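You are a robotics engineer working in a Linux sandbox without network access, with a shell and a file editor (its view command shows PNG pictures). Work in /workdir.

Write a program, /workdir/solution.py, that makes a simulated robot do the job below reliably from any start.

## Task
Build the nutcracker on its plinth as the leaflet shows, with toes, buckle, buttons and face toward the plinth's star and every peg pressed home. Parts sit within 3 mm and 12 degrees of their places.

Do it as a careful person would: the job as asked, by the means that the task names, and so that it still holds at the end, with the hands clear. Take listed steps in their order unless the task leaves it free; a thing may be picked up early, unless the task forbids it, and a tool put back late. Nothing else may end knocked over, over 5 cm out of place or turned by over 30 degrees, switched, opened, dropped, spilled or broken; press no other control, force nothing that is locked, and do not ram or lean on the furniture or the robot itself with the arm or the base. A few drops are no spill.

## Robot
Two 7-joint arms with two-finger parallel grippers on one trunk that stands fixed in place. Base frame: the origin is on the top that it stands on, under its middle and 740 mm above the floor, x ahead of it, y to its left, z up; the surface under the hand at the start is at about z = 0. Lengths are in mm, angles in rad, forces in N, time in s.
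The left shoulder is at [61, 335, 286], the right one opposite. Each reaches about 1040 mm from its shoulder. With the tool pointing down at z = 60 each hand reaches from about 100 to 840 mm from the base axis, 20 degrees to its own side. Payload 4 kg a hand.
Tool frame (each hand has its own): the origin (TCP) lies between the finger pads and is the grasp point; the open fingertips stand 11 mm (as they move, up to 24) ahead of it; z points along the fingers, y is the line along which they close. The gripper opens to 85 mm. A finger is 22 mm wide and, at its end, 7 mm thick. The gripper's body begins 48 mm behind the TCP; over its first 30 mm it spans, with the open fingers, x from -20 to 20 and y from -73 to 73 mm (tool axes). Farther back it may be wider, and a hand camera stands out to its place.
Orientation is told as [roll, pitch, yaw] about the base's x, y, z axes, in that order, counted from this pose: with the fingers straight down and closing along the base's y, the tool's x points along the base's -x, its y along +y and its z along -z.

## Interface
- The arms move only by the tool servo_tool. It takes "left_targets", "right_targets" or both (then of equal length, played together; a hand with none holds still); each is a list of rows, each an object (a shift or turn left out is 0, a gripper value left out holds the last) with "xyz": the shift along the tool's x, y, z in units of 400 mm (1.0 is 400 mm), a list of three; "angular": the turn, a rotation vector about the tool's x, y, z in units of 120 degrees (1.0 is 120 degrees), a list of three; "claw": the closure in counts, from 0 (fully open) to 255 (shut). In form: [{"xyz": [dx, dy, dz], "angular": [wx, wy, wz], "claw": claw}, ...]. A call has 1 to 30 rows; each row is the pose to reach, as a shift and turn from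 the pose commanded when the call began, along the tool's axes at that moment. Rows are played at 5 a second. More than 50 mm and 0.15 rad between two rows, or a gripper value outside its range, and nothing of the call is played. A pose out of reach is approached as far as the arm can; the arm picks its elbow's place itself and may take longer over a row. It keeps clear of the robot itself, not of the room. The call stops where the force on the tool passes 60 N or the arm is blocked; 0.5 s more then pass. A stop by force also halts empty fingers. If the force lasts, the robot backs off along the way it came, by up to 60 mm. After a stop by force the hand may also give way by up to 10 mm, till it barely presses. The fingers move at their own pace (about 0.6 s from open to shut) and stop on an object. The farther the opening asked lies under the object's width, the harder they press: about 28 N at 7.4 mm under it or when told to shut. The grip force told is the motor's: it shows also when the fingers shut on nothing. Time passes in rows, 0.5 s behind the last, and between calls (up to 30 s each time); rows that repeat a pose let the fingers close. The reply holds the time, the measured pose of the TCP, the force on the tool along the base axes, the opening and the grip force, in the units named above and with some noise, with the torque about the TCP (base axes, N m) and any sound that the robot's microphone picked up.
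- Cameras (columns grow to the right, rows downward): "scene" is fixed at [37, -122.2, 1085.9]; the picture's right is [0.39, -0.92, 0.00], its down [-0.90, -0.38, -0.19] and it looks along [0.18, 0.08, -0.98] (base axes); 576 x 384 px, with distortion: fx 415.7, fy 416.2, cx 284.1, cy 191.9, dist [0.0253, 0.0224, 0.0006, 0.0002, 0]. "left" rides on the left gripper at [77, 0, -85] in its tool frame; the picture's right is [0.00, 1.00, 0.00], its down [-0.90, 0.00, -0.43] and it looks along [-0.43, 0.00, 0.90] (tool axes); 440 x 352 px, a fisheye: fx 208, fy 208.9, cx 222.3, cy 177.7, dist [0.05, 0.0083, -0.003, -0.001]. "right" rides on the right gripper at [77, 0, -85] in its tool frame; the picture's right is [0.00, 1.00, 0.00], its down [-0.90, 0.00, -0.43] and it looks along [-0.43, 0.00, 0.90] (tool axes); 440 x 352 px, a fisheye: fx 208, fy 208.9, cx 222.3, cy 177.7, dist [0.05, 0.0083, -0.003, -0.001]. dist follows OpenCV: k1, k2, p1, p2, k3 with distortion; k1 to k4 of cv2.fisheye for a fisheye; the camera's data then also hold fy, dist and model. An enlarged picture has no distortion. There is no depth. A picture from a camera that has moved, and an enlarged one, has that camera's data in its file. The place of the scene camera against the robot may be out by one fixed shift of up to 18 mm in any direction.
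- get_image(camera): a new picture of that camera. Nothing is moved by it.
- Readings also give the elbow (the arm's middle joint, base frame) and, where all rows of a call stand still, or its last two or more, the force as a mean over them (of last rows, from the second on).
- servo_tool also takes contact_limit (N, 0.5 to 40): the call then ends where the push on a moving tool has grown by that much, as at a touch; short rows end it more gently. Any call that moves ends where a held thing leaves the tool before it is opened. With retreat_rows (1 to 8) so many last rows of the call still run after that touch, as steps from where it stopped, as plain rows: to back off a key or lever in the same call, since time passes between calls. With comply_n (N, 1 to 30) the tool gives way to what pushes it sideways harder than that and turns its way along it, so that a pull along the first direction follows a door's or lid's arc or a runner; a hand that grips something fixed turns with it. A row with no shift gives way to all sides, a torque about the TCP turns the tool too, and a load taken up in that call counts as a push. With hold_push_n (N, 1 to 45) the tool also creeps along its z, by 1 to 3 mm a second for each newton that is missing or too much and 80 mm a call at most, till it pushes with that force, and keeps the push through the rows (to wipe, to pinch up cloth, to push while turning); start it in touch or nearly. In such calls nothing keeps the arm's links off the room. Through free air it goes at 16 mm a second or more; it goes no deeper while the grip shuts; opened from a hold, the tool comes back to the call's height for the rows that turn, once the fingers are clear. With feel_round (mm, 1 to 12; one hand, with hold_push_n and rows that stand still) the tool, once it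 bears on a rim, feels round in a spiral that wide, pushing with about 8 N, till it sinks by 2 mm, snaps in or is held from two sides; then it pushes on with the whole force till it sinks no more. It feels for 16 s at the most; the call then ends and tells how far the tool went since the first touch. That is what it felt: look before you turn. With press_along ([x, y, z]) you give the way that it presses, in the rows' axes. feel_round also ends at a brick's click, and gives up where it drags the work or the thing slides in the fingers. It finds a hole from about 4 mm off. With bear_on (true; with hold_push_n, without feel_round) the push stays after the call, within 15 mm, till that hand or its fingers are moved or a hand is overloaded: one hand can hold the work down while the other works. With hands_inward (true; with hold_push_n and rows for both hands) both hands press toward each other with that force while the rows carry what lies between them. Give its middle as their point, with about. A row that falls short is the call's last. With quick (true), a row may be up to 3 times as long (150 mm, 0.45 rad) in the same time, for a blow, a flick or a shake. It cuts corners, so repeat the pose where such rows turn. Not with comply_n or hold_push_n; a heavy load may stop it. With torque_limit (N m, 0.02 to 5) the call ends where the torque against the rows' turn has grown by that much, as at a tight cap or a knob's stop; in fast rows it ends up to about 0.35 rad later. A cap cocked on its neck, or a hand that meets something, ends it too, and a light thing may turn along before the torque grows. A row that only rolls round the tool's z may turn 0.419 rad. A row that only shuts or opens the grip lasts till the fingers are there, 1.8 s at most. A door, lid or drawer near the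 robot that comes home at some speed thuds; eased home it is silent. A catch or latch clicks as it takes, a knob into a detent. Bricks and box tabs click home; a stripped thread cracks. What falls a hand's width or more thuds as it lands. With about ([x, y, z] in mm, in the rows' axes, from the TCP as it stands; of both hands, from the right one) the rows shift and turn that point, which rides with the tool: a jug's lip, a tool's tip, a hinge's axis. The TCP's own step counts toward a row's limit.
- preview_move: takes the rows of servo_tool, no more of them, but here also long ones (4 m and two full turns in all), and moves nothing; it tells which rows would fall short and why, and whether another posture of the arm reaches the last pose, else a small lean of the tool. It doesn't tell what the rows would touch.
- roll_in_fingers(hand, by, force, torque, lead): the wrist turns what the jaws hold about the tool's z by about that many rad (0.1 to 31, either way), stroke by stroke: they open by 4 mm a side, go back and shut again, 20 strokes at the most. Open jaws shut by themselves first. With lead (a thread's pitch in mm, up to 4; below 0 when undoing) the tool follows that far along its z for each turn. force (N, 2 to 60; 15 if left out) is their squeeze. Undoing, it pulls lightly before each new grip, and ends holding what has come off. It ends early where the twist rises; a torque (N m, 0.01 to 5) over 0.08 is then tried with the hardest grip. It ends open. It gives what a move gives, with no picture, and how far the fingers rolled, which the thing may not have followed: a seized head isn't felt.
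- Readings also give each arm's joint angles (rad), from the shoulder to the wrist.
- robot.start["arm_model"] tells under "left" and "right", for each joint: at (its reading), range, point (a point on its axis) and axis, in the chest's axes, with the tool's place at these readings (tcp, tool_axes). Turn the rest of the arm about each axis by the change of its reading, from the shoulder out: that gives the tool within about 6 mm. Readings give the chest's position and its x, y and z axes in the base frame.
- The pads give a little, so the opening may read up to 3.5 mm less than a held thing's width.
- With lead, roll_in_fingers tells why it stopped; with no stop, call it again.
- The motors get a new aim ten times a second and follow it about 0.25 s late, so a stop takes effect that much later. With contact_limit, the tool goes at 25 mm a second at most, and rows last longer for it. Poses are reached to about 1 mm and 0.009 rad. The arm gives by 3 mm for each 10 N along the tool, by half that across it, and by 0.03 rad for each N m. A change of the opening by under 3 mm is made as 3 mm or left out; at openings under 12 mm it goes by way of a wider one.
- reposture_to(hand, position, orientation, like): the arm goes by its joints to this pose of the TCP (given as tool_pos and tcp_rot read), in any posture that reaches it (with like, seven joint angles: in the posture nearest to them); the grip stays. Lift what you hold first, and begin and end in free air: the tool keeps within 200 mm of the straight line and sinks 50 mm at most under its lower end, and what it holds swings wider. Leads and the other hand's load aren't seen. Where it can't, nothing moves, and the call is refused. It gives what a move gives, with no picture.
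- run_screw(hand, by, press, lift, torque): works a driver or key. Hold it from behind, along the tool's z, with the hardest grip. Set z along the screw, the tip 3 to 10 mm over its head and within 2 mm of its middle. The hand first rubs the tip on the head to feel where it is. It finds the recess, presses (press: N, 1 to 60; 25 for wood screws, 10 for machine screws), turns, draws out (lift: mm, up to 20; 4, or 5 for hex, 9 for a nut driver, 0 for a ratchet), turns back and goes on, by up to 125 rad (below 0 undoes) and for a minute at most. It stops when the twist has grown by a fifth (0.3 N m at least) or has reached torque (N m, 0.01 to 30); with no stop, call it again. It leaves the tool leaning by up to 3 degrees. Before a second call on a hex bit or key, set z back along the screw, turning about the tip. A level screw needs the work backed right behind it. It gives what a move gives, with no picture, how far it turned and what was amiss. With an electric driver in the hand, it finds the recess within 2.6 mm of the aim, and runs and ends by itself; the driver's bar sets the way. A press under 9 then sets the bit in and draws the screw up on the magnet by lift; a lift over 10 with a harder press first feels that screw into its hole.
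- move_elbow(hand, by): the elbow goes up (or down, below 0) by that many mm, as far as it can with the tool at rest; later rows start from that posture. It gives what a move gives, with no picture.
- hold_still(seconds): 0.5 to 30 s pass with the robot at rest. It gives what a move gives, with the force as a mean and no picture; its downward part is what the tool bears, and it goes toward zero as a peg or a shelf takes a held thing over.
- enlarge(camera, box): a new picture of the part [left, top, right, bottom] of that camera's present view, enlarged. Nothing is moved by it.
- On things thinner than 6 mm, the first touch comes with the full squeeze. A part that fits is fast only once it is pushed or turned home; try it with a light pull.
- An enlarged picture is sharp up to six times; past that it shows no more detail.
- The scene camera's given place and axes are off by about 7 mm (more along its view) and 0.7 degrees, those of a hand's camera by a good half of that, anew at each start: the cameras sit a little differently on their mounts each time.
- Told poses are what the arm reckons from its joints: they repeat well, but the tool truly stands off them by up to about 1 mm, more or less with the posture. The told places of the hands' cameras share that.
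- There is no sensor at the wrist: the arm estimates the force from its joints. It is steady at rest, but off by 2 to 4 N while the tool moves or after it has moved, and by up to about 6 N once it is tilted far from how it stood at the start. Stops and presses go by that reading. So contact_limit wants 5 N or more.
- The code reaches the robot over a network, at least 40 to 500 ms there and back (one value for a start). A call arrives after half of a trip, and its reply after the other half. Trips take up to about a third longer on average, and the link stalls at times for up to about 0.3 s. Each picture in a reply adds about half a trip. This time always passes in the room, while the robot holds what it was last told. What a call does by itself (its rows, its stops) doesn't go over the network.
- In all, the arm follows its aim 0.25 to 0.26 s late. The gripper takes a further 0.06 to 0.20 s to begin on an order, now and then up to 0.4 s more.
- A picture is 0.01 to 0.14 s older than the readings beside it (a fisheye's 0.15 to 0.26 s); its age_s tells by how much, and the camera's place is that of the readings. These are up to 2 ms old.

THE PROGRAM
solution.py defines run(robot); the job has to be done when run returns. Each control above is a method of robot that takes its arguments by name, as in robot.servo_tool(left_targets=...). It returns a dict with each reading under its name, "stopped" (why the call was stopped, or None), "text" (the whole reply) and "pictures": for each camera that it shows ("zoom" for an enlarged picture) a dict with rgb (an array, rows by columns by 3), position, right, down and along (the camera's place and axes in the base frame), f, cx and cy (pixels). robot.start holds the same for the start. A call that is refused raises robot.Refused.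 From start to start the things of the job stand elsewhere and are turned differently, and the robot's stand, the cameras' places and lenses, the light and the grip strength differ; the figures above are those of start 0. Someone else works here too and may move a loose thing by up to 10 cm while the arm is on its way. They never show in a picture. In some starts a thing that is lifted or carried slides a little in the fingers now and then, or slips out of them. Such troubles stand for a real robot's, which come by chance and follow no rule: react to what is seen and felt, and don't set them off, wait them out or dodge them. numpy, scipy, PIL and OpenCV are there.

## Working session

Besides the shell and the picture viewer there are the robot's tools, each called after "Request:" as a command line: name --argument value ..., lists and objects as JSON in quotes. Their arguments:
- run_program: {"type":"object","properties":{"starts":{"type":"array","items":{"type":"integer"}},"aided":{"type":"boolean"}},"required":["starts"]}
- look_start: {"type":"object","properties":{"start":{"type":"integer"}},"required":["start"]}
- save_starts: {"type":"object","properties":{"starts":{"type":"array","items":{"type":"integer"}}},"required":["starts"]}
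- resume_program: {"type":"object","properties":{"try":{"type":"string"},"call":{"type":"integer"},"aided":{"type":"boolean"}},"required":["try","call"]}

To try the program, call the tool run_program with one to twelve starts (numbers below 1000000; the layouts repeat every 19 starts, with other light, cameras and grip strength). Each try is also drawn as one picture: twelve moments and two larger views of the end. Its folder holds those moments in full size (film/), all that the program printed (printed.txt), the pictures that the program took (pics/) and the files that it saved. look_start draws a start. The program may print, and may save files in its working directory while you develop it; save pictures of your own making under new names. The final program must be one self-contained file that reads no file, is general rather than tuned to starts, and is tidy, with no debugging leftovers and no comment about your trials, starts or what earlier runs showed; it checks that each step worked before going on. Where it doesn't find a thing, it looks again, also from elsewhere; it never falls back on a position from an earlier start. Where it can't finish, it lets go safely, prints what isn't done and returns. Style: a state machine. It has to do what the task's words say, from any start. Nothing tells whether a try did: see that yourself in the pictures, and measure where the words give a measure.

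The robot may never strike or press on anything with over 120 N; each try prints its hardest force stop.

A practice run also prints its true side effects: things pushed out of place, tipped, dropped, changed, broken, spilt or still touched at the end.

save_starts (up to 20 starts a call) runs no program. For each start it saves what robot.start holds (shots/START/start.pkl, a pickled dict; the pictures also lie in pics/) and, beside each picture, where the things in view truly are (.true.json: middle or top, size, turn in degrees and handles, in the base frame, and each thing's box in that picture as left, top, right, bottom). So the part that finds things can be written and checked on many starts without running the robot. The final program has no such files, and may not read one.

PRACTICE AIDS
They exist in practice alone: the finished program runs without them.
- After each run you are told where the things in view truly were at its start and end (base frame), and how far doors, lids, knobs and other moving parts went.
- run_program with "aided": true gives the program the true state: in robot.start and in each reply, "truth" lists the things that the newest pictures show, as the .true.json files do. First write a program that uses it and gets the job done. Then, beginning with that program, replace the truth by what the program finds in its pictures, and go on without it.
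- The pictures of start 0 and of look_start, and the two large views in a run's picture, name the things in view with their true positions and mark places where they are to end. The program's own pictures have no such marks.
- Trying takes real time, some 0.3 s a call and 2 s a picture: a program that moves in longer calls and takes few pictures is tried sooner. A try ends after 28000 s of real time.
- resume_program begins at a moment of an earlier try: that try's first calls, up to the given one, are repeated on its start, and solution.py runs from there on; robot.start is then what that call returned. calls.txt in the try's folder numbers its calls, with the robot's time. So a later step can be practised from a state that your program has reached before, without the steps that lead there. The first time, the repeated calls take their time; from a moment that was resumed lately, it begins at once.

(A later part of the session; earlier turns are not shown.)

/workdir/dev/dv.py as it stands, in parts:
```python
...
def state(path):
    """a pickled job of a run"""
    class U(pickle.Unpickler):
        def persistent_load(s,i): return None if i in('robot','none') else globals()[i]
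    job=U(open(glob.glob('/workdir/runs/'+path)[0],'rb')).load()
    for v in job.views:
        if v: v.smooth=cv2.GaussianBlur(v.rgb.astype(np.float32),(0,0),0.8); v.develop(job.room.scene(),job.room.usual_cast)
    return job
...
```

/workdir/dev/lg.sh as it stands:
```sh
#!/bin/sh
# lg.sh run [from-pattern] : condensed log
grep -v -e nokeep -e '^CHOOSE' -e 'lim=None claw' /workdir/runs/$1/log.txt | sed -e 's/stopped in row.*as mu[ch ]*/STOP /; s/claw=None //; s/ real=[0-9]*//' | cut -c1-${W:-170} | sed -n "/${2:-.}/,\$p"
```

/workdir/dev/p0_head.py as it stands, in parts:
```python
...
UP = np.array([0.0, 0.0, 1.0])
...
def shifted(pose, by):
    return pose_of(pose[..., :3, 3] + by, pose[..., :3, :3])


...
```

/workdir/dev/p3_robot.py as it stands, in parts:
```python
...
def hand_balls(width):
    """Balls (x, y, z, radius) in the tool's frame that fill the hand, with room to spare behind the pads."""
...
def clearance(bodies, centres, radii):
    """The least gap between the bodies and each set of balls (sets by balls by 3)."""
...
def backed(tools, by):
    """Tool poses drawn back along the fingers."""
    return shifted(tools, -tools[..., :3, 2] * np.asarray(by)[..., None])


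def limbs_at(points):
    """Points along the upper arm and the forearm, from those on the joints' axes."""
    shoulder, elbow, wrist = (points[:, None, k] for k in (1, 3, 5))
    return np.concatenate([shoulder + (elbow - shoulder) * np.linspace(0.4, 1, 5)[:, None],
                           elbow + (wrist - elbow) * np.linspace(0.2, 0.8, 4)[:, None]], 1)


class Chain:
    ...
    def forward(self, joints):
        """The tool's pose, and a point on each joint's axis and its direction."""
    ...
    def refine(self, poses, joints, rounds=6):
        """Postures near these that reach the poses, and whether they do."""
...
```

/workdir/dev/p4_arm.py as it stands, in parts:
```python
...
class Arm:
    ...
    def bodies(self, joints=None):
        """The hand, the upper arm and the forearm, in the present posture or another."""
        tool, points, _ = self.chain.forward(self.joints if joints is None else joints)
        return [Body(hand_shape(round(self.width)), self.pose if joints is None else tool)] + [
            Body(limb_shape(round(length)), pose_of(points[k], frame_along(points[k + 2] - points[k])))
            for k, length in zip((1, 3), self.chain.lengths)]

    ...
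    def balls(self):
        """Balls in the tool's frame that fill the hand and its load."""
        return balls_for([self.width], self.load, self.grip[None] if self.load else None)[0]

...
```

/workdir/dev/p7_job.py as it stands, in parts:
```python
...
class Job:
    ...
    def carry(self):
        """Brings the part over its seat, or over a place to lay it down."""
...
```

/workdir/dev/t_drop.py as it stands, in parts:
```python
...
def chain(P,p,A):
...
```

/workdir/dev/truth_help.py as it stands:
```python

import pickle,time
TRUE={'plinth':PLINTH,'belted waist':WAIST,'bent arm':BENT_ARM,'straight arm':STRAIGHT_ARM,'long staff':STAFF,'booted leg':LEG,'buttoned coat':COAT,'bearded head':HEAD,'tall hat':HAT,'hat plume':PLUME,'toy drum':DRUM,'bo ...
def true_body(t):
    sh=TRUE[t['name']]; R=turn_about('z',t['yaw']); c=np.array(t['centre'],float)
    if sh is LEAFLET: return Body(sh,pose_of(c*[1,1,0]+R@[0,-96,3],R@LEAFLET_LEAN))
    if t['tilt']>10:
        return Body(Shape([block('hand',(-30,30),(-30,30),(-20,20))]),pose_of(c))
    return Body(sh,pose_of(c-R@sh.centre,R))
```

```bash
cd /workdir/dev; sed -n '/^LOCATE plume #954/,/^LOCATE plume #991/p' ../runs/020_start37/log.txt | cut -c1-200; sed -n '963,972p' ../runs/020_start37/calls.txt | cut -c1-600; ls ../runs/020_start37 | grep -v -e '^[od][0-9]' -e state | head
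```

```text
LOCATE plume #954 t=1672 real=1597
   pin o086 2613.0 [ 164.7 -277.5    7.7] tilt 89 first 0.78/2.3 best[0] 0.78/2.3
PICK plume #962 t=1688 real=1608
   plan l c=13.6 g=3.9 w=15+9.0 as=4 at=[-20.4  -8.   12.9] lean 16/104 (0, 12, 242)
    #963 l lim=None claw=177 w=26.4 F=[-1.4 -1.6  1.7] off=  
RECOVER plume #971 t=1716 real=1624 the hand fell short
CHOOSE plume #972 t=1718 real=1626
LOCATE plume #972 t=1718 real=1626
   pin o087 2432.0 [ 165.1 -277.4    7.7] tilt 89 first 0.77/2.3 best[0] 0.77/2.3
PICK plume #983 t=1741 real=1639
   plan l c=13.7 g=3.9 w=15+9.0 as=4 at=[ 18.5 -11.8  12.9] lean 16/105 (0, 12, 242)
    #984 l lim=None claw=177 w=26.4 F=[-1.3 -1.6  1.3] off=  
RECOVER plume #990 t=1760 real=1650 the hand fell short
CHOOSE plume #991 t=1762 real=1651
LOCATE plume #991 t=1762 real=1651
963 1692.9 s servo_tool
964 1696.2 s reposture_to
965 1699.5 s reposture_to
966 1702.4 s reposture_to
967 1705.4 s reposture_to
968 1708.3 s reposture_to
969 1711.2 s reposture_to
970 1715.0 s servo_tool
971 1715.7 s servo_tool
972 1717.7 s servo_tool
calls.txt
film
film.png
log.txt
pics
printed.txt
solution.py
stock604.pkl
stock670.pkl
stock728.pkl
```

```bash
cd /workdir/dev; W=170 ./lg.sh 020_start36 'LOCATE plume' | head -120
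```

```text
LOCATE plume #568 t=1053
   pin o058 2204.0 [ 201.  -363.7    7.3] tilt 91 first 0.72/2.3 best[2] 0.76/2.3
PICK plume #577 t=1074
   plan None
   plan r c=15.7 g=5.4 w=36+9.0 as=0 at=[-18.7 -11.4   9.1] lean 20/20 [ 198.9 -372.5    7.4]
   follow o059 first 0.85/2.7 moved [1.1 0.6]
RECOVER plume #587 t=1099 the fingers did not close on it
LOCATE plume #589 t=1102
   pin o060 2727.0 [ 183.9 -370.3    8. ] tilt 89 first 0.78/1.8 best[0] 0.78/1.8
PICK plume #597 t=1116
   plan r c=17.7 g=3.0 w=15+13.0 as=0 at=[-12.9 -17.1  12.4] lean 29/29 [ 376.2 -126.8    7.6]
   plan r c=4.9 g=1.2 w=19+9.0 as=0 at=[-17.5 -14.3  24.5] lean 40/40 [ 174.9 -369.5    7.9]
   follow o061 first 0.71/1.6 moved [1.  0.9]
RECOVER plume #605 t=1147 the fingers did not close on it
LOCATE plume #607 t=1151
   pin o062 2289.0 [  84.4 -384.2    6.9] tilt 90 first 0.63/1.3 best[0] 0.63/1.3
PICK plume #615 t=1170
   plan None
   plan None
RAKE plume #615 t=1170
   plan r c=18.7 g=4.3 w=44+9.0 as=0 at=[-24.5  15.9  -6.6] lean 40/40 [  81.8 -392.8    6.9]
   follow o063 first 0.57/0.4 best[2] 0.69/0.5 moved [0.7 0.5]
    #622 r lim=7 w=52.1 F=[ 3.  -0.5 -0.7] off=  
LOCATE plume #626 t=1194
   pin o064 2562.0 [  84.8 -384.3    7.5] tilt 90 first 0.65/1.6 best[1] 0.65/1.6
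PICK plume #636 t=1217
   plan None
   plan None
RAKE plume #636 t=1217
   plan r c=17.7 g=4.3 w=44+9.0 as=0 at=[-25.9  13.7  -6.3] lean 40/40 [  82.1 -392.9    7.5]
   follow o065 first 0.55/0.4 best[3] 0.69/0.5 moved [0.5 1.1]
    #643 r lim=7 w=52.1 F=[ 2.5 -0.6 -2.5] off=  
LOCATE plume #647 t=1240
   pin o066 2644.0 [  84.6 -383.9    7.1] tilt 90 first 0.66/1.6 best[1] 0.68/1.6
PICK plume #657 t=1263
   plan None
   plan None
RAKE plume #657 t=1263
   plan r c=18.5 g=4.3 w=43+9.0 as=0 at=[-29.   -4.3  -6.7] lean 40/40 [  81.9 -392.5    7. ]
   follow o067 first 0.57/0.3 best[1] 0.59/0.4 moved [0.9 0.3]
    #664 r lim=7 w=52.1 F=[ 3.2 -1.  -0.7] off=  
LOCATE plume #668 t=1287
   pin o068 2675.0 [  85.  -384.4    7.5] tilt 90 first 0.68/1.6 best[0] 0.68/1.6
PICK plume #678 t=1310
   plan None
   plan None
RAKE plume #678 t=1310
   plan r c=17.4 g=4.3 w=43+9.0 as=0 at=[-29.1  -3.9  -6.7] lean 40/40 [  82.3 -393.     7.5]
   follow o069 first 0.57/0.3 best[2] 0.58/0.5 moved [0.4 0.2]
    #685 r lim=7 w=52.1 F=[ 2.3 -0.5 -0.3] off=  
LOCATE plume #689 t=1334
   pin o070 2597.0 [  84.6 -384.3    7.2] tilt 90 first 0.66/1.6 best[0] 0.66/1.6
PICK plume #699 t=1357
   plan None
   plan None
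RAKE plume #699 t=1357
   plan r c=17.9 g=4.3 w=44+9.0 as=0 at=[-27.7  -9.4  -6.6] lean 40/40 [  82.  -392.9    7.2]
   follow o071 first 0.56/0.3 best[2] 0.64/0.4 moved [0.7 0.3]
    #706 r lim=7 w=52.1 F=[ 1.8  0.1 -0.3] off=  
LOCATE plume #710 t=1381
   pin o072 2415.0 [  84.6 -384.1    7.2] tilt 90 first 0.65/1.6 best[1] 0.67/1.6
PICK plume #720 t=1404
   plan None
   plan None
RAKE plume #720 t=1404
   plan r c=18.1 g=4.3 w=44+9.0 as=0 at=[28.3 -7.8 -6.2] lean 40/40 [  82.  -392.7    7.1]
   follow o073 first 0.57/0.3 best[1] 0.72/0.4 moved [0.4 1.1]
    #727 r lim=7 w=52.1 F=[ 3.3 -0.3 -0.4] off=  
LOCATE plume #731 t=1428
   pin o074 2541.0 [  85.  -384.3    7.4] tilt 90 first 0.65/1.6 best[1] 0.67/1.6
PICK plume #741 t=1451
   plan None
   plan None
RAKE plume #741 t=1451
   plan r c=17.6 g=4.3 w=43+9.0 as=0 at=[-29.   -4.3  -6.7] lean 40/40 [  82.4 -392.9    7.4]
   follow o075 first 0.57/0.3 best[2] 0.59/0.4 moved [0.3 0.2]
    #748 r lim=7 w=52.1 F=[ 2.  -0.2 -1.4] off=  
LOCATE plume #752 t=1474
   pin o076 2564.0 [  84.6 -384.2    7. ] tilt 90 first 0.67/1.6 best[0] 0.67/1.6
PICK plume #762 t=1498
   plan None
   plan None
RAKE plume #762 t=1498
   plan r c=18.4 g=4.3 w=43+9.0 as=0 at=[-29.3   1.7  -6.7] lean 40/40 [  82.  -392.8    7. ]
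   follow o077 first 0.56/0.3 best[3] 0.72/0.5 moved [1.  0.1]
    #769 r lim=7 w=52.1 F=[ 3.5 -0.4  0.6] off=  
LOCATE plume #773 t=1521
   pin o078 2584.0 [  84.5 -384.1    7.3] tilt 90 first 0.68/1.7 best[0] 0.68/1.7
PICK plume #783 t=1543
   plan None
   plan None
RAKE plume #783 t=1543
   plan r c=18.1 g=4.3 w=43+9.0 as=0 at=[-29.4   0.4  -6.7] lean 40/40 [  81.8 -392.7    7.3]
   follow o079 first 0.58/0.4 best[3] 0.64/0.4 moved [0.6 0.4]
    #790 r lim=7 w=52.1 F=[ 2.4 -0.4  0.6] off=  
LOCATE plume #794 t=1567
   pin o080 2384.0 [  85.  -384.2    7.6] tilt 90 first 0.62/1.5 best[1] 0.62/1.6
PICK plume #804 t=1590
   plan None
   plan None
RAKE plume #804 t=1590
   plan r c=17.4 g=4.3 w=43+9.0 as=0 at=[-28.8   5.2  -7. ] lean 40/40 [  82.4 -392.8    7.7]
   follow o081 first 0.57/0.4 best[1] 0.65/0.5 moved [0.5 0.3]
    #811 r lim=7 w=52.1 F=[ 2.2  0.1 -0.1] off=  
LOCATE plume #815 t=1615
   pin o082 2592.0 [  84.6 -384.     7.2] tilt 90 first 0.65/1.6 best[0] 0.65/1.6
PICK plume #825 t=1637
   plan None
   plan None
RAKE plume #825 t=1637
   plan r c=18.2 g=4.3 w=43+9.0 as=0 at=[-28.3   7.6  -6.8] lean 40/40 [  81.9 -392.6    7.2]
   follow o083 first 0.58/0.4 best[1] 0.60/0.5 moved [0.5 0.3]
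    #832 r lim=7 w=52.1 F=[ 2.3 -0.6  0.7] off=  
LOCATE plume #836 t=1661
   pin o084 2617.0 [  84.8 -384.2    7.2] tilt 90 first 0.69/1.7 best[0] 0.69/1.7
PICK plume #846 t=1684
   plan None
   plan None
RAKE plume #846 t=1684
   plan r c=17.9 g=4.3 w=44+9.0 as=0 at=[-28.4  -7.6  -6.5] lean 40/40 [  82.1 -392.8    7.2]
```

```bash
cd /workdir/dev; cat mo.py; python3 mo.py 020_start36 58 59 60 61 62 63; grep -n -E '^#?(57[7-9]|58[0-9]|59[7-9]|60[0-5]) ' ../runs/020_start36/calls.txt | head -5; sed -n '/^PICK plume #577/,/^LOCATE plume #607/p' ../runs/020_start36/log.txt | cut -c1-200
```

```text
import sys,glob
from PIL import Image
W=1760; run=sys.argv[1]
ims=[Image.open(glob.glob(f'/workdir/runs/{run}/o{int(n):03d}*')[0]) for n in sys.argv[2:]]; x=y=0; M=Image.new('RGB',(W,440*8))
for im in ims:
    if x+im.width>W: x=0;y+=440
    M.paste(im,(x,y)); x+=im.width
M.crop((0,0,W if y else x,y+440)).save('/workdir/v/a.png')
577:577 1074.3 s enlarge
578:578 1078.6 s servo_tool
579:579 1081.0 s reposture_to
580:580 1084.0 s reposture_to
581:581 1087.0 s reposture_to
PICK plume #577 t=1074 real=1127
   plan None
   plan r c=15.7 g=5.4 w=36+9.0 as=0 at=[-18.7 -11.4   9.1] lean 20/20 [ 198.9 -372.5    7.4]
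    #578 r lim=None claw=124 w=43.5 F=[ 0.4 -1.1 -0.4] off=  
   follow o059 first 0.85/2.7 moved [1.1 0.6]
    #586 r lim=None claw=255 w=0.0 F=[ 3.9  0.7 20.5] off=  
    #587 r lim=None claw=124 w=44.1 F=[ 0.5  0.4 -0.9] off=  
RECOVER plume #587 t=1099 real=1146 the fingers did not close on it
CHOOSE plume #589 t=1102 real=1149
LOCATE plume #589 t=1102 real=1149
   pin o060 2727.0 [ 183.9 -370.3    8. ] tilt 89 first 0.78/1.8 best[0] 0.78/1.8
PICK plume #597 t=1116 real=1159
   plan r c=17.7 g=3.0 w=15+13.0 as=0 at=[-12.9 -17.1  12.4] lean 29/29 [ 376.2 -126.8    7.6]
   plan r c=4.9 g=1.2 w=19+9.0 as=0 at=[-17.5 -14.3  24.5] lean 40/40 [ 174.9 -369.5    7.9]
    #598 r lim=None claw=169 w=28.9 F=[-1.4  0.2 -1.1] off=  
   follow o061 first 0.71/1.6 moved [1.  0.9]
    #604 r lim=None claw=255 w=0.0 F=[ 1.2 -0.6 -1. ] off=  
    #605 r lim=None claw=169 w=28.9 F=[ 1.4 -0.5 -1.1] off=  
RECOVER plume #605 t=1147 real=1193 the fingers did not close on it
CHOOSE plume #607 t=1151 real=1196
LOCATE plume #607 t=1151 real=1196
```

View /workdir/v/a.png

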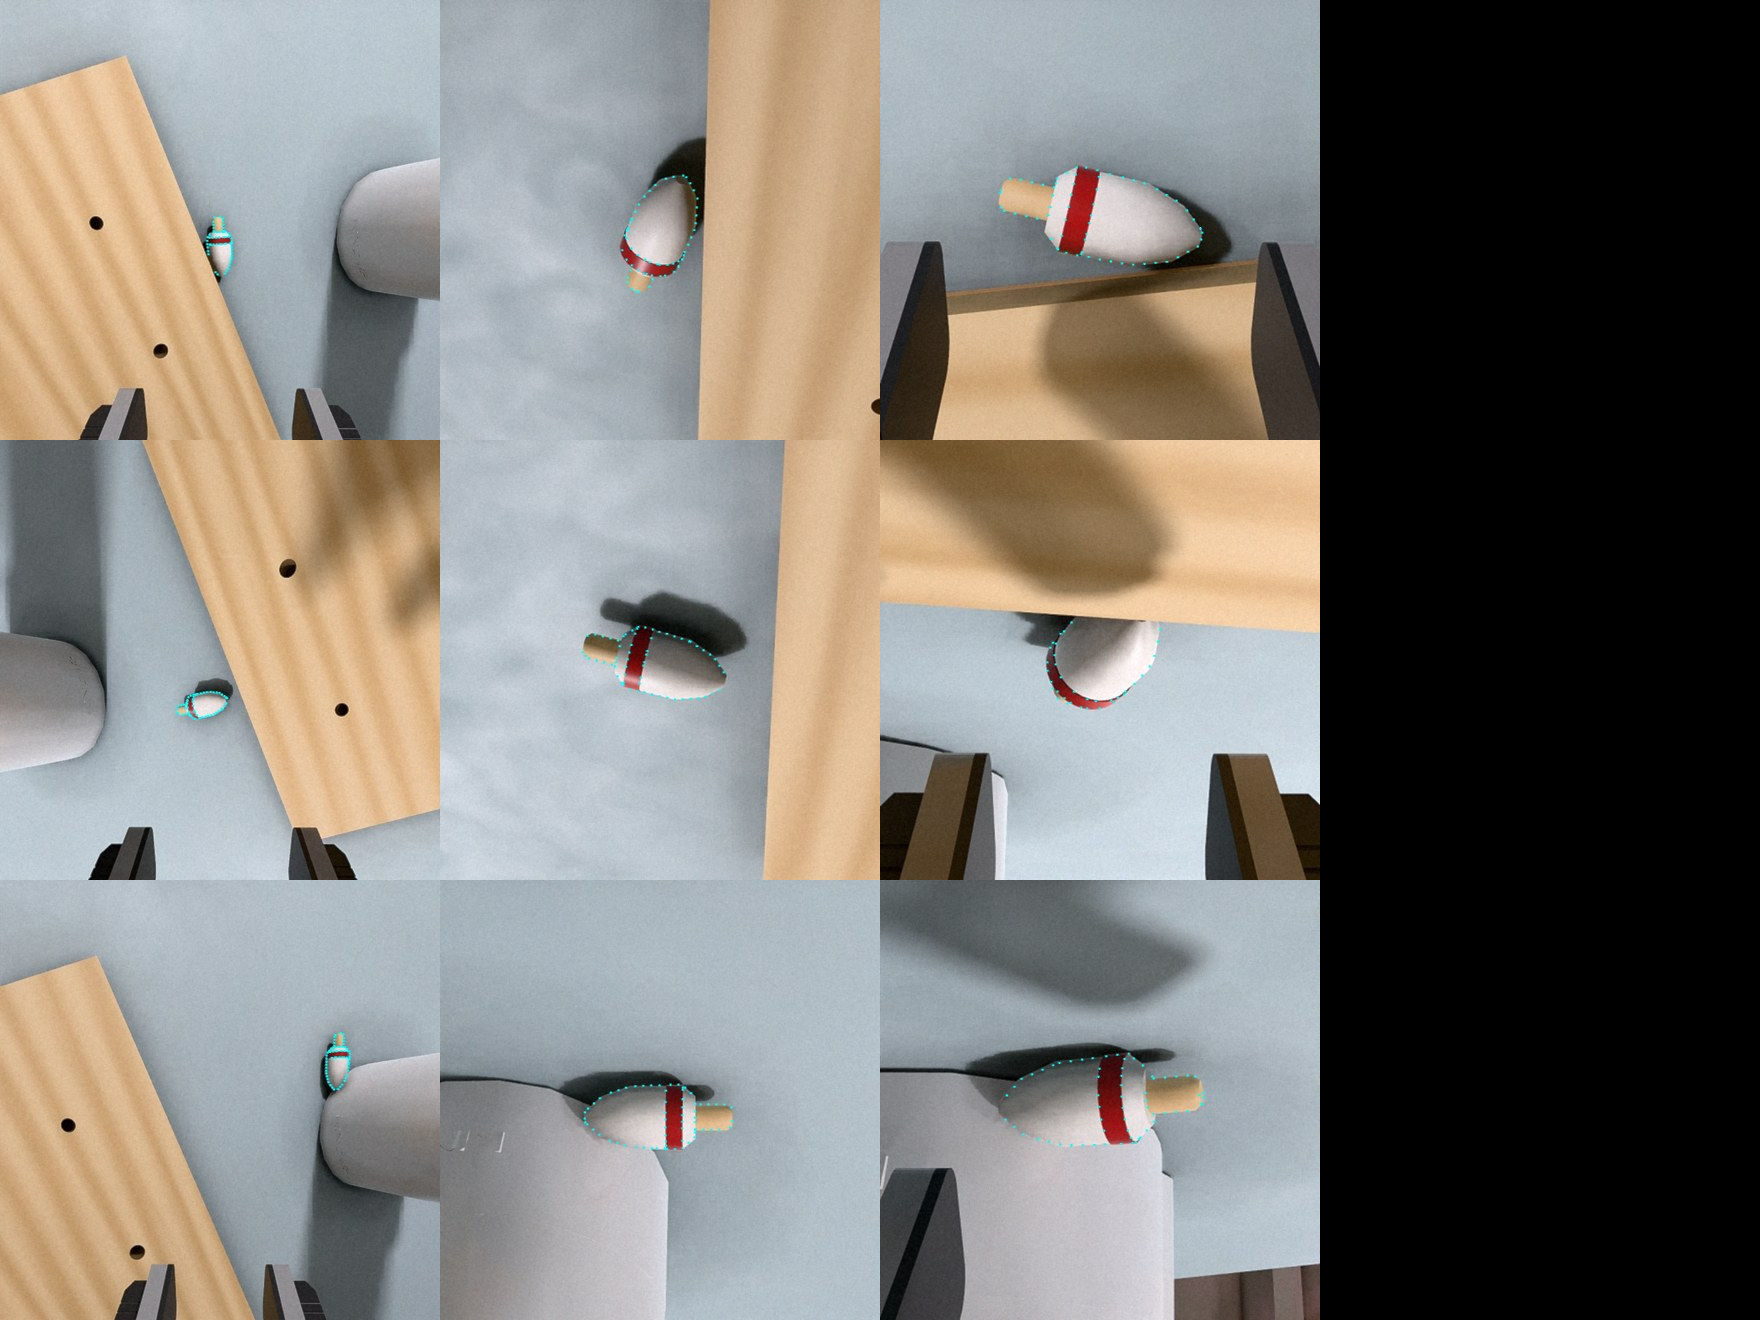

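```bash
cd /workdir/dev; cat t_free.py dv.py; cat p5_room.py | sed -n 1,110p
```

```text
from dv import *
for f in ('019_start17/state576_pick.pkl','019_start12/state79_pick.pkl','017_start8/state81_pick.pkl','base'):
    job=state(f if f!='base' else '019_start17/state576_pick.pkl'); part=job.part; P=job.planner; t=time.time()
    if f=='base': part.body.pose=dump('019_start17',61)['pose']
    for p in (P.freeing(part,job.arms),P.freeing(part,job.arms,True)):
        print(f,p and (p.arm.hand,round(p.cost,1),round(p.grasp['width']),p.grasp['tool'][:3,3],round(degrees_between(p.pick.inner[:3,2],-UP)),p.pick.inner[:3,1]),round(time.time()-t))
import pickle,time,os,glob,sys
_D=os.path.dirname(os.path.abspath(__file__))
for _f in sorted(glob.glob(_D+'/p[0-9]*.py'))+[_D+'/truth_help.py']: exec(compile(open(_f).read(),_f,'exec'))
from PIL import Image,ImageDraw
np.set_printoptions(precision=2,suppress=True,linewidth=170)
def overlay(view,bodies,scale=1,others=[]):
    im=cv2.resize(view.rgb,None,fx=scale,fy=scale,interpolation=cv2.INTER_CUBIC)
    for b in bodies:
        P=visible_edges(view,b,[o for o in bodies if o is not b]+others,1.0)[0]
        for u in (view.project(carry(b.pose,P))+.5)*scale-.5: cv2.circle(im,(int(u[0]*16),int(u[1]*16)),10,(0,255,255),-1,cv2.LINE_AA,4)
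    return im
def sheet(ims,out='/workdir/v/a.png',cols=4,size=440,labels=None):
    rows=(len(ims)+cols-1)//cols; M=Image.new('RGB',(size*cols,size*rows))
    for k,a in enumerate(ims):
        im=Image.fromarray(a); s=size/max(im.size)
        if s!=1: im=im.resize((int(im.width*s),int(im.height*s)),Image.LANCZOS)
        ImageDraw.Draw(im).text((3,3),str(labels[k] if labels else k),fill=(255,0,255)); M.paste(im,((k%cols)*size,(k//cols)*size))
    M.save(out)
class FakeLink:
    def __init__(s,start): s.robot=type('R',(),dict(start=start))(); s.readings=dict(start)
def load(n):
    """data of exp3 -> (views with .tag/.tool, truth)"""
    D=pickle.load(open(glob.glob(f'{_D}/../runs/01[0-9]_start{n}/shots2.pkl')[-1],'rb'))
    link=FakeLink(pickle.load(open(f'{_D}/../shots/{n%19}/start.pkl','rb'))); A={h:Arm(link,h) for h in HANDS}; V=[]
    for s in D['shots']:
        link.readings.update(s['read']); v=View(s,s['tool']@CAMERA_MOUNT,A['left'].bodies()+A['right'].bodies()); v.tag,v.tool,v.hand=s['tag'],s['tool'],s['hand']; V.append(v)
    return V,D['truth']
def arms_of(n):
    link=FakeLink(pickle.load(open(f'{_D}/../shots/{n%19}/start.pkl','rb'))); A=[Arm(link,h) for h in HANDS]; A[0].other,A[1].other=A[1],A[0]; return A
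def err(body,T):
    ts=[t for t in T if TRUE[t['name']] is body.shape]; t=min(ts,key=lambda t:np.linalg.norm(body.centre-t['centre']))
    R=body.pose[:3,:3]; yaw=np.degrees(np.arctan2(R[1,0],R[0,0]))
    return f"d={body.centre-t['centre']} tilt {np.degrees(np.arccos(R[2,2])):.0f}/{t['tilt']} yaw {yaw:.0f}/{t['yaw']:.0f}"
def _body(b):
    if isinstance(b[0],str): return Body(globals()[b[0]],b[1])
    return Body(Shape([Solid(c,PAINTS[p]) for c,p in b[1]],b[0]),b[2])
def dump(run,n):
    d=pickle.load(open(f'/workdir/runs/{run}/d{n:03d}.pkl','rb'))
    d['scene']=[_body(b) for b in d['scene']]; d['figure']=_body(d['figure']); V=[]
    part=[p for p in list_parts() if p.name==d['part']][0]; d['part']=part
    for v in d['views']:
        V.append(View(v,v['pose'],[_body(b) for b in v['hiders']]).develop(d['scene']+[d['figure'],Body(part.shape,d['pose'])],d['cast']))
    d['views']=V; return d
def _new(c): return c.__new__(c)
def state(path):
    """a pickled job of a run"""
    class U(pickle.Unpickler):
        def persistent_load(s,i): return None if i in('robot','none') else globals()[i]
    job=U(open(glob.glob('/workdir/runs/'+path)[0],'rb')).load()
    for v in job.views:
        if v: v.smooth=cv2.GaussianBlur(v.rgb.astype(np.float32),(0,0),0.8); v.develop(job.room.scene(),job.room.usual_cast)
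    return job
def truth(n):
    import json; d=json.load(open(f'/workdir/shots/{n%19}/pics/000_scene.true.json')); return d if isinstance(d,list) else d['things']


# ---------------------------------------------------------------- the parts and the room

class Part:
    """A part of the nutcracker: its seats on the plinth, the stops on its way there, whether it snaps home,
    and its crown, where it is pressed, with the width of what stands up from there between the fingers."""

    def __init__(self, name, shape, seats, crown, peg_length=10.0, leads=((0, 0, 22),), snaps=True,
                 symmetric=False, crown_peg=0.0):
        self.name, self.shape, self.seats, self.snaps, self.symmetric = name, shape, seats, snaps, symmetric
        self.crown, self.crown_peg = np.array(crown, float), crown_peg
        self.peg_length, self.leads = peg_length, np.array(leads, float)
        self.body, self.held, self.home, self.not_at = None, False, False, []

    def may_be_at(self, points):
        """Whether these places are apart from those where it has been missed."""
        spots = np.reshape(self.not_at, (-1, 1, 3))
        return np.all(np.linalg.norm((points - spots)[..., :2], axis=-1) > 30, 0)


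def list_parts():
    """The parts in the leaflet's order. The legs share their seats."""
    feet = [(-13, 12, 24), (13, 12, 24)]
    return [
        Part("first leg", LEG, feet, (0, 0, 62), crown_peg=8),
        Part("second leg", LEG, feet, (0, 0, 62), crown_peg=8),
        Part("drum", DRUM, [(44, -22, 24)], (0, 0, 26), symmetric=True),
        Part("waist", WAIST, [(0, 12, 86)], (0, 0, 26), snaps=False),
        Part("coat", COAT, [(0, 12, 112)], (0, 0, 48)),
        Part("straight arm", STRAIGHT_ARM, [(23, 12, 160)], (1, 0, 6), 11.5, [(4, 0, 23)], snaps=False),
        Part("bent arm", BENT_ARM, [(-23, 12, 160)], (-1, 0, 6), 11.5, [(-4, 0, 23)], snaps=False),
        Part("head", HEAD, [(0, 12, 160)], (0, 0, 40)),
        Part("hat", HAT, [(0, 12, 200)], (0, 0, 42), symmetric=True),
        Part("plume", PLUME, [(0, 12, 242)], (0, 0, 27), 9, symmetric=True),
        Part("staff", STAFF, [(-41, -15, 24)], (0, 0, 174), 12, [(0, 0, 128), (0, 0, 22)], snaps=False, symmetric=True),
    ]


def slab(paint, xs, ys, zs):
    return Body(Shape([block(paint, xs, ys, zs)]), np.eye(4))


def grid_over(xs, ys, step, z=0.0):
    x, y = np.meshgrid(np.arange(*xs, step), np.arange(*ys, step), indexing="ij")
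    return np.stack([x, y, np.full(x.shape, z)], -1)


class Room:
    """What is known of the table and all that is on it."""

    def __init__(self, arms):
        self.parts, self.figure, self.leaflet, self.boards = list_parts(), None, None, []
        self.set_table(np.array([(-50.0, 650.0), (-550.0, 550.0)]))
        self.posts = [Body(POLE, np.eye(4))] + [Body(ARM_BASE, pose_of(arm.chain.shoulder * (1, 1, 0))) for arm in arms]
        self.usual_cast = np.zeros(3)

    def set_table(self, extent):
        """Takes it that walls stand at the table's far edge and sides."""
        self.extent, self.table = extent, slab("table", *extent, (-40, 0))
        (_, back), (right, left), wide = *extent, (-1500, 1500)
        self.walls = [slab("paper", xs, ys, (-40, 2000)) for xs, ys in (
            ((back - 8, 1500), wide), (wide, (left - 8, 1500)), (wide, (-1500, right + 8)))]

    def scene(self, without=()):
        """The bodies that show in pictures."""
        things = [self.leaflet, *self.boards, self.figure, *(part.body for part in self.parts if not part.held)]
        return [self.table, *self.posts, *(thing for thing in things if thing and thing not in without)]

    def obstacles(self, without=()):
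        return self.scene(without) + self.walls

    def next_part(self):
        return next((part for part in self.parts if not part.home), None)

    def fix(self, part, seat):
        """Makes a part one with the figure."""
        self.figure.shape = self.figure.shape.joined(part.shape, seat)
        part.body, part.home = None, True
        part.seats.remove(seat)

    def top_under(self, points):
        """The height of the table, board or plinth under each point."""
        height = np.zeros(points.shape[:-1])
        for body in [*self.boards, self.figure]:
            centre, half, _ = body.shape.bulks[0]
            over = np.all(np.abs((points - body.pose[:3, 3]) @ body.pose[:3, :2]) < half[:2], -1)
            height[over] = centre[2] + half[2]
        return height

    def settle(self, shape, poses):
        """The poses, raised or lowered till the shape about rests on what is under it.
        Those in which it would stand on end are put out of sight."""
        points = carry(poses, shape.skin(200)[0])
        tops = self.top_under(points)
        sunk = (tops - points[..., 2]).max(1)
        rise = sunk - np.clip(sunk, -4, 2)
        headroom = tops.max(1) + resting_heights(shape).max() + 10 - carry(poses, shape.centre)[:, 2]
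        return shifted(poses, UP * np.where(rise < headroom, rise, -500)[:, None])

    def stands(self, part):
        """The poses in which the boards' holes and rack, or its seat, may hold a part upright."""
        shape, spins, stands = part.shape, pose_of(rot=turn_about("z", np.arange(0, 360, 15))), []
        for board in self.boards:
            with_rack = board.shape is HEAD_BOARD
            if shape in (LEG, DRUM, HEAD, HAT, PLUME):
                stands += [board.pose @ pose_of((*at, 15)) @ spins for at in (HEAD_HOLES if with_rack else BODY_HOLES)]
            elif shape is COAT and not with_rack:
                stands.append(board.pose @ pose_of((70, 50, 15)) @ spins[::12])
            elif shape is STAFF and with_rack:
```

```bash
cd /workdir/dev; cp ../solution.py /tmp/sol_keep.py; grep -n -e ARM_BASE -e '^POLE' p1b_parts.py; cat > ../solution.py <<'E'
import numpy as np
def run(robot):
    s=robot.start
    print({k:v for k,v in s.items() if k in('left_tool_pos','left_tcp_rot','left_joint angles','right_tool_pos','right_joint angles')})
    rows=[dict(xyz=[0,0,z/400]) for z in range(10,260,10)]
    r=robot.preview_move(left_targets=rows); print(r['text'][:1500]); print([k for k in r])
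    from scipy.spatial.transform import Rotation as R
    rot=R.from_euler('xyz',s['left_tcp_rot']).as_matrix()@np.diag([-1,1,-1.])
    print(rot.round(2))
    for h in (100,150,200,250):
        rows=[dict(xyz=list(rot.T@np.array([0,0,-z])/400)) for z in range(10,h+1,10)]
        r=robot.preview_move(left_targets=rows); print(h,r['text'][:500])
E
```

```text
115:POLE = Shape([loft("hand", (0, 52), (105, 52), sides=12), block("hand", (-128, 82), (-30, 30), (80, 108)),
119:ARM_BASE = Shape([loft("hand", (0, 46), (40, 48), (345, 52), sides=16)],
```

Request:
resume_program --try "020_start37" --call 969

```text
start 37: the program ran to its end; ended at 1710 s after 5 calls; force stops 0; side effects: none; picture: runs/021_start37/film.png
truly, at the start (base frame, mm): plinth middle [343.0, 40.0, 12.0], turned -12.0 degrees; belted waist middle [275.0, 291.0, 28.0], turned -127.0 degrees; bent arm middle [368.0, -175.0, 54.0], turned -89.0 degrees; straight arm middle [382.0, -242.0, 49.0], turned -89.0 degrees; long staff middle [383.0, -348.0, 96.0], turned -89.0 degrees; booted leg middle [259.0, 395.0, 46.0], turned -90.0 degrees; booted leg middle [150.0, 357.0, 10.0], turned -100.0 degrees; buttoned coat middle [374.0, 126.0, 20.0], turned -10.0 degrees; bearded head middle [502.0, 455.0, 17.0], turned 149.0 degrees; tall hat middle [121.0, -233.0, 20.0], turned 10.0 degrees; hat plume middle [165.0, -277.0, 8.0], turned -121.0 degrees; toy drum middle [168.0, -325.0, 15.0], turned 89.0 degrees; nutcracker leaflet middle [559.0, 35.0, 133.0], turned -87.0 degrees; head board middle [322.0, -254.0, 37.0], turned -89.0 degrees; body board middle [325.0, 300.0, 8.0], turned -90.0 degrees
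truly, at the end (base frame, mm): plinth middle [344.0, 40.0, 12.0], turned -11.0 degrees; belted waist middle [350.0, 51.0, 100.0], turned -11.0 degrees; bent arm middle [317.0, 44.0, 143.0], turned -11.0 degrees; straight arm middle [383.0, 45.0, 136.0], turned -11.0 degrees; long staff middle [383.0, -348.0, 96.0], turned -89.0 degrees; booted leg middle [360.0, 44.0, 56.0], turned -5.0 degrees; booted leg middle [334.0, 49.0, 56.0], turned -11.0 degrees; buttoned coat middle [351.0, 51.0, 132.0], turned -11.0 degrees; bearded head middle [443.0, 87.0, 25.0], turned -114.0 degrees; tall hat middle [354.0, 50.0, 186.0], turned 47.0 degrees; hat plume middle [165.0, -277.0, 8.0], turned -121.0 degrees; toy drum middle [383.0, 10.0, 33.0], turned 23.0 degrees; head board middle [322.0, -254.0, 37.0], turned -89.0 degrees
{'left_tool_pos': [165.6, -270.0, 333.2], 'left_tcp_rot': [0.007, -0.282, -1.213], 'left_joint angles': [1.03, 0.653, -0.846, 1.086, -2.515, -1.347, -0.559], 'right_tool_pos': [278.0, -418.4, 420.0], 'right_joint angles': [-0.541, -0.213, 0.051, 1.695, -0.157, 1.641, 2.365]}
left hand would fall short: row 8, 9, 10, 11, 12, 13, 14, 15, 16, 17, 18, 19, 20, 21, 22, 23, 24, 25 (row 8: the arm would meet the other arm; short by 9.0 mm and 0.0 rad; another posture of the arm reaches the last pose)
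['stopped', 'text', 'left hand would fall short', 'pictures']
[[-0.34  0.94  0.1 ]
 [ 0.9   0.35 -0.26]
 [-0.28  0.01 -0.96]]
100 left hand would fall short: row 8, 9, 10 (row 8: the arm would meet the other arm; short by 5.0 mm and 0.0 rad; no clear posture reaches the last pose from here; it does with the tool turned by [-0.087, 0.244, -0.07] rad about the base axes)
150 left hand would fall short: row 8, 9, 10, 11, 12, 13, 14, 15 (row 8: the arm would meet the other arm; short by 5.0 mm and 0.0 rad; no clear posture reaches the last pose from here; it does with the tool turned by [-0.087, 0.244, -0.07] rad about the base axes)
200 left hand would fall short: row 8, 9, 10, 11, 12, 13, 14, 15, 16, 17, 18, 19, 20 (row 8: the arm would meet the other arm; short by 5.0 mm and 0.0 rad; another posture of the arm reaches the last pose)
250 left hand would fall short: row 8, 9, 10, 11, 12, 13, 14, 15, 16, 17, 18, 19, 20, 21, 22, 23, 24, 25 (row 8: the arm would meet the other arm; short by 5.0 mm and 0.0 rad; another posture of the arm reaches the last pose)
```

```bash
cd /workdir/dev; cp /tmp/sol_keep.py ../solution.py; sed -n 112,121p p1b_parts.py; W=190 ./lg.sh 020_start37 'LOCATE head' | sed -n '1,/LOCATE plume/p' | head -70
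```

```text
HAT = Shape(hat_solids(), [barrel(20.2, (0, 42)), barrel(4, (-10, 0))])
PLUME = Shape(plume_solids(), [barrel(7.6, (0, 20)), barrel(4, (-9, 27))])
STAFF = Shape(staff_solids(), [barrel(3.5, (-12, 148)), barrel(7, (148, 174))])
POLE = Shape([loft("hand", (0, 52), (105, 52), sides=12), block("hand", (-128, 82), (-30, 30), (80, 108)),
              Solid([(x - z / 5, y, 100 + z) for x, y in outline(26, at=(-10, 0), sides=8) for z in (0, 900)], "hand")],
             [barrel(54, (0, 105)), bulk((-128, 84), (-32, 32), (78, 110)), bulk((-110, 20), (-28, 28), (100, 400)),
              bulk((-300, -40), (-28, 28), (400, 1000))])
ARM_BASE = Shape([loft("hand", (0, 46), (40, 48), (345, 52), sides=16)],
                 [barrel(48, (0, 100)), barrel(52, (100, 345)), bulk((-66, 0), (-36, 36), (0, 110), 10)])
LOCATE head #772 t=1357
   pin o068 5927.0 [501.5 455.8  17.6] tilt 90 first 0.68/2.6 best[0] 0.68/2.6
PICK head #779 t=1368
   plan l c=7.2 g=1.7 w=35+13.0 as=0 at=[17.3  0.5 41.9] lean 15/15 [371.6 327.5  32.8]
   follow o069 first 0.76/2.5 moved [1.  0.7]
INSPECT head #788 t=1396
   follow o070 first 0.71/1.9 moved [1.1 0.9]
CARRY head #790 t=1397
   plan l c=5.2 g=0.0 w=35+None as=0 at=[17.6 -0.1 42.6] lean -1/15 [371.6 327.5  32.8]
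LAY_DOWN head #792 t=1400
    #794 l lim=6 w=33.9 F=[0.3 0.8 5. ] off=[ -28.2  275.6 -127.6]  
LOCATE head #798 t=1411
   pin o071 6068.0 [382.4 316.4  32.6] tilt 89 first 0.58/2.3 best[0] 0.58/2.3
PICK head #804 t=1417
   plan l c=4.8 g=1.5 w=35+13.0 as=0 at=[12.7  2.2 42.6] lean 44/45 (0, 12, 160)
   follow o072 first 0.65/2.5 best[1] 0.66/2.5 moved [0.3 0.4]
INSPECT head #818 t=1447
   follow o073 first 0.69/2.4 best[1] 0.69/2.4 moved [2.9 4.5]
CARRY head #820 t=1448
   plan l c=6.0 g=0.0 w=35+None as=0 at=[17.   2.5 42.4] lean -1/40 [313.3 211.5  32.8]
   REFUSED reposture_to was refused: it found no way there; nothing moved [0.73, -0.13, 0.44, 0.98, 0.57, 0.53, -2.05] [0.53, -0.04, 0.31, 1.34, 1.26, -0.2, -1.51] [616.0, 152.0, 885.0]
LAY_DOWN head #827 t=1477
    #829 l lim=6 w=33.6 F=[-1.7  0.   2.8] off=[ -63.1  149.7 -128.9]  
LOCATE head #833 t=1490
   pin o074 4307.0 [325.1 224.7  32.6] tilt 89 first 0.56/2.4 best[0] 0.56/2.4
PICK head #842 t=1506
   plan l c=3.5 g=1.7 w=35+13.0 as=0 at=[12.6  0.5 45.8] lean 60/30 (0, 12, 160)
   follow o075 first 0.68/2.1 best[2] 0.68/2.1 moved [0.8 0.5]
INSPECT head #855 t=1536
   follow o076 first 0.74/2.1 moved [1.  2.5]
CARRY head #857 t=1537
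   plan l c=0.9 g=0.0 w=35+None as=0 at=[12.8 -0.7 46.6] lean -1/30 (0, 12, 160)
ALIGN head #867 t=1566
   gauge o077 off [-2.5  0.9 36.8] 6.4 fig [ 0.2 -0.4  0.2] first 0.64/1.0 best[1] 0.65/1.0 moved [1.1 6.5]
   gauge o078 off [ 0.4  0.3 21.7] 0.5 fig [-0.2 -0.2  0. ] first 0.63/1.2 best[1] 0.63/1.2 moved [0.3 0.3]
INSERT head #876 t=1573
    #878 l lim=7 w=33.6 F=[-0.8 -0.4  2.2] off=[ 0.3 -0.3  5.9] STOP 
    push #878 5.8/2 5.7/6 5.7/8 5.7/12 5.3/13 5.3/14 4.7/17 4.6/17 4.2/19 3.8/20 0.2/17snap -0.1/20 -0.1/22 -0.2/24 -0.1/25 side [-0.3 -0.5] F [-2.1  0.4 25. ]
VERIFY head #897 t=1592
   gauge o079 off [-0.   0.   0.2] 0.6 fig [-0.3  0.2  0.3] first 0.66/2.1 best[0] 0.66/2.1 moved [0.8 1. ]
LOCATE hat #900 t=1593
   pin o080 4884.0 [ 120.3 -233.2   19.4] tilt 89 first 0.72/2.7 best[0] 0.72/2.7
PICK hat #909 t=1613
   plan r c=4.7 g=2.8 w=40+13.0 as=0 at=[-16.2  -7.9  47.7] lean 47/45 (0, 12, 200)
   follow o081 first 0.74/2.6 moved [0.7 0.1]
INSPECT hat #919 t=1636
   follow o082 first 0.75/2.6 moved [1.8 2.7]
CARRY hat #921 t=1637
   plan r c=0.8 g=0.0 w=41+None as=0 at=[-18.   -9.1  47.9] lean -1/48 (0, 12, 200)
ALIGN hat #925 t=1647
   gauge o083 off [ 1.3 -0.  38.4] 2.5 fig [ 0.9  0.6 -1. ] first 0.67/0.7 best[0] 0.67/0.7 moved [1.4 2.4]
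   gauge o084 off [ 0.5  0.3 22.1] 0.4 fig [ 1.6  0.1 -0.1] first 0.66/0.9 best[0] 0.66/0.9 moved [0.2 0.2]
INSERT hat #934 t=1654
    #936 r lim=7 w=39.7 F=[-1.7 -4.2 -1.3] off=[0.3 0.  4.9] STOP 
    push #936 4.9/1 4.8/3 4.6/5 3.0/5 1.7/4 0.6/5snap 0.4/8 0.1/8 0.1/10 0.1/12 0.1/14 side [-0.   1.3] F [-0.3 -5.7 13.9]
VERIFY hat #951 t=1671
   gauge o085 off [ 0.   0.3 -0.2] 0.6 fig [-0.1  0.3  0.3] first 0.72/1.3 moved [0.2 0.8]
LOCATE plume #954 t=1672
```

View /workdir/runs/020_start37/film.png

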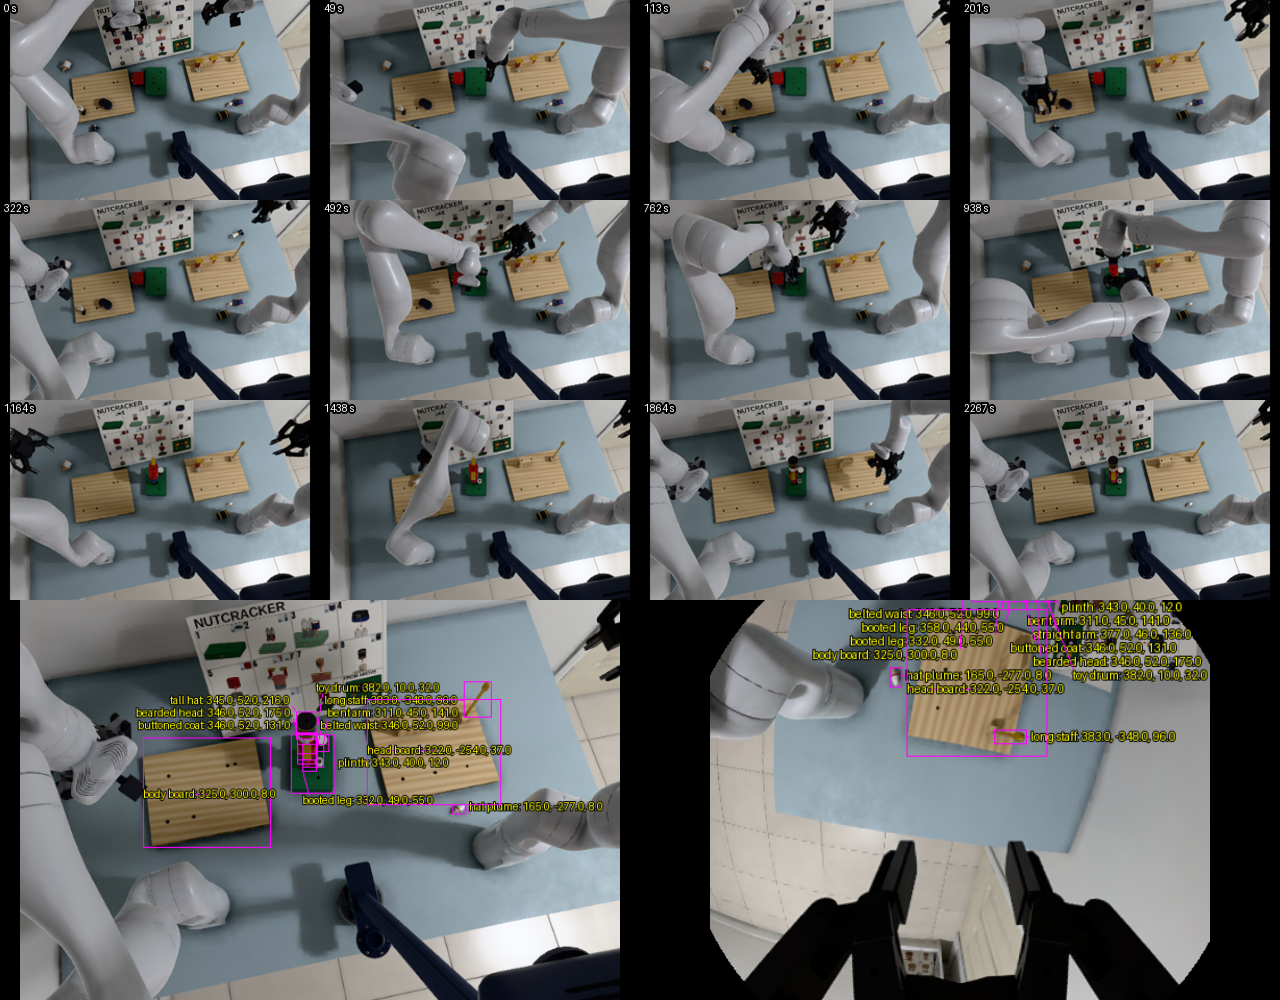

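```bash
cd /workdir/dev; cat > t_self.py <<'E'
from dv import *
job=state('020_start37/state962_pick.pkl'); L,R=job.arms
jl=np.array([1.03, 0.653, -0.846, 1.086, -2.515, -1.347, -0.559]); jr=np.array([-0.541, -0.213, 0.051, 1.695, -0.157, 1.641, 2.365])
tool=L.chain.forward(jl)[0]; print(tool[:3,3], R.chain.forward(jr)[1])
B=R.bodies(jr)+[job.room.posts[2]]; balls=hand_balls(26)
for d in (0,40,70,75,80,120,200,300):
  for name,t in (('down',shifted(tool,-UP*d)),('along',backed(tool,-d))):
    j,_=L.chain.refine(t,jl); pts=limbs_at(L.chain.forward(j[None])[1])
    g=np.array([[clearance([b],carry(t,x[None,:3])[None],x[3])[0] for x in balls] for b in B])
    k=np.unravel_index(g.argmin(),g.shape)
    print(d,name,'hand',g.min(1),balls[k[1]],'limbs',[round(float(clearance([b],pts,58)[0])) for b in B])
E
python3 t_self.py; grep -l 'fell short' ../runs/*/log.txt; grep -h -B3 'fell short' ../runs/019_start18/log.txt | cut -c1-170
```

```text
[ 166.14 -270.15  332.97] [[  60.   -330.1   157.5 ]
 [  57.21 -334.73  285.8 ]
 [  15.83 -317.29  491.5 ]
 [ -18.7  -289.02  697.16]
 [ 157.18 -399.62  715.67]
 [ 244.8  -458.27  725.02]
 [ 262.83 -436.53  559.92]]
0 down hand [60.   20.77 60.   25.64] [  0.   -57.25 -69.34  14.  ] limbs [60, 60, 60, 60]
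0 along hand [60.   20.77 60.   25.64] [  0.   -57.25 -69.34  14.  ] limbs [60, 60, 60, 60]
40 down hand [60.   17.89 60.   11.62] [  0.   -57.25 -69.34  14.  ] limbs [60, 60, 60, 60]
40 along hand [60.  14.9 60.   8.8] [  0.   -57.25 -69.34  14.  ] limbs [60, 60, 60, 60]
70 down hand [60.   16.24 60.    7.35] [  0.   -57.25 -69.34  14.  ] limbs [60, 60, 60, 60]
70 along hand [60.   10.6  60.   -0.13] [  0.   -57.25 -69.34  14.  ] limbs [60, 60, 60, 60]
75 down hand [60.   16.01 60.    7.35] [  0.   -57.25 -69.34  14.  ] limbs [60, 60, 60, 60]
75 along hand [60.    9.89 60.   -0.48] [  0.   -57.25 -69.34  14.  ] limbs [60, 60, 60, 60]
80 down hand [60.   15.79 60.    7.35] [  0.   -57.25 -69.34  14.  ] limbs [60, 60, 60, 60]
80 along hand [60.    9.18 60.   -0.8 ] [  0.   -57.25 -69.34  14.  ] limbs [60, 60, 60, 60]
120 down hand [60.   14.55 60.    7.35] [  0.   -57.25 -69.34  14.  ] limbs [60, 60, 60, 60]
120 along hand [60.    3.64 60.   -2.28] [  0.   -57.25 -69.34  14.  ] limbs [60, 60, 60, 60]
200 down hand [60.   36.58 60.    7.35] [  0.   -57.25 -69.34  14.  ] limbs [60, 60, 60, 60]
200 along hand [60.   23.71 60.    0.52] [  0.   -57.25 -69.34  14.  ] limbs [60, 60, 60, 60]
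300 down hand [60.   49.7  60.    7.37] [  0.   -57.25 -69.34  14.  ] limbs [60, 60, 60, 60]
300 along hand [60.   23.21 60.   13.24] [  0.   -57.25 -69.34  14.  ] limbs [60, 60, 60, 59]
../runs/013_start6/log.txt
../runs/017_start8/log.txt
../runs/019_start18/log.txt
../runs/020_start37/log.txt
    #906 l lim=None claw=176 w=25.9 F=[0.8 1.7 0.3] off=  
   follow o100 first 0.76/2.2 moved [1.1 0.2]
    #917 l lim=None claw=255 w=14.8 F=[0.  0.2 0.8] off=  
RECOVER plume #919 t=1782 real=1691 the hand fell short
```

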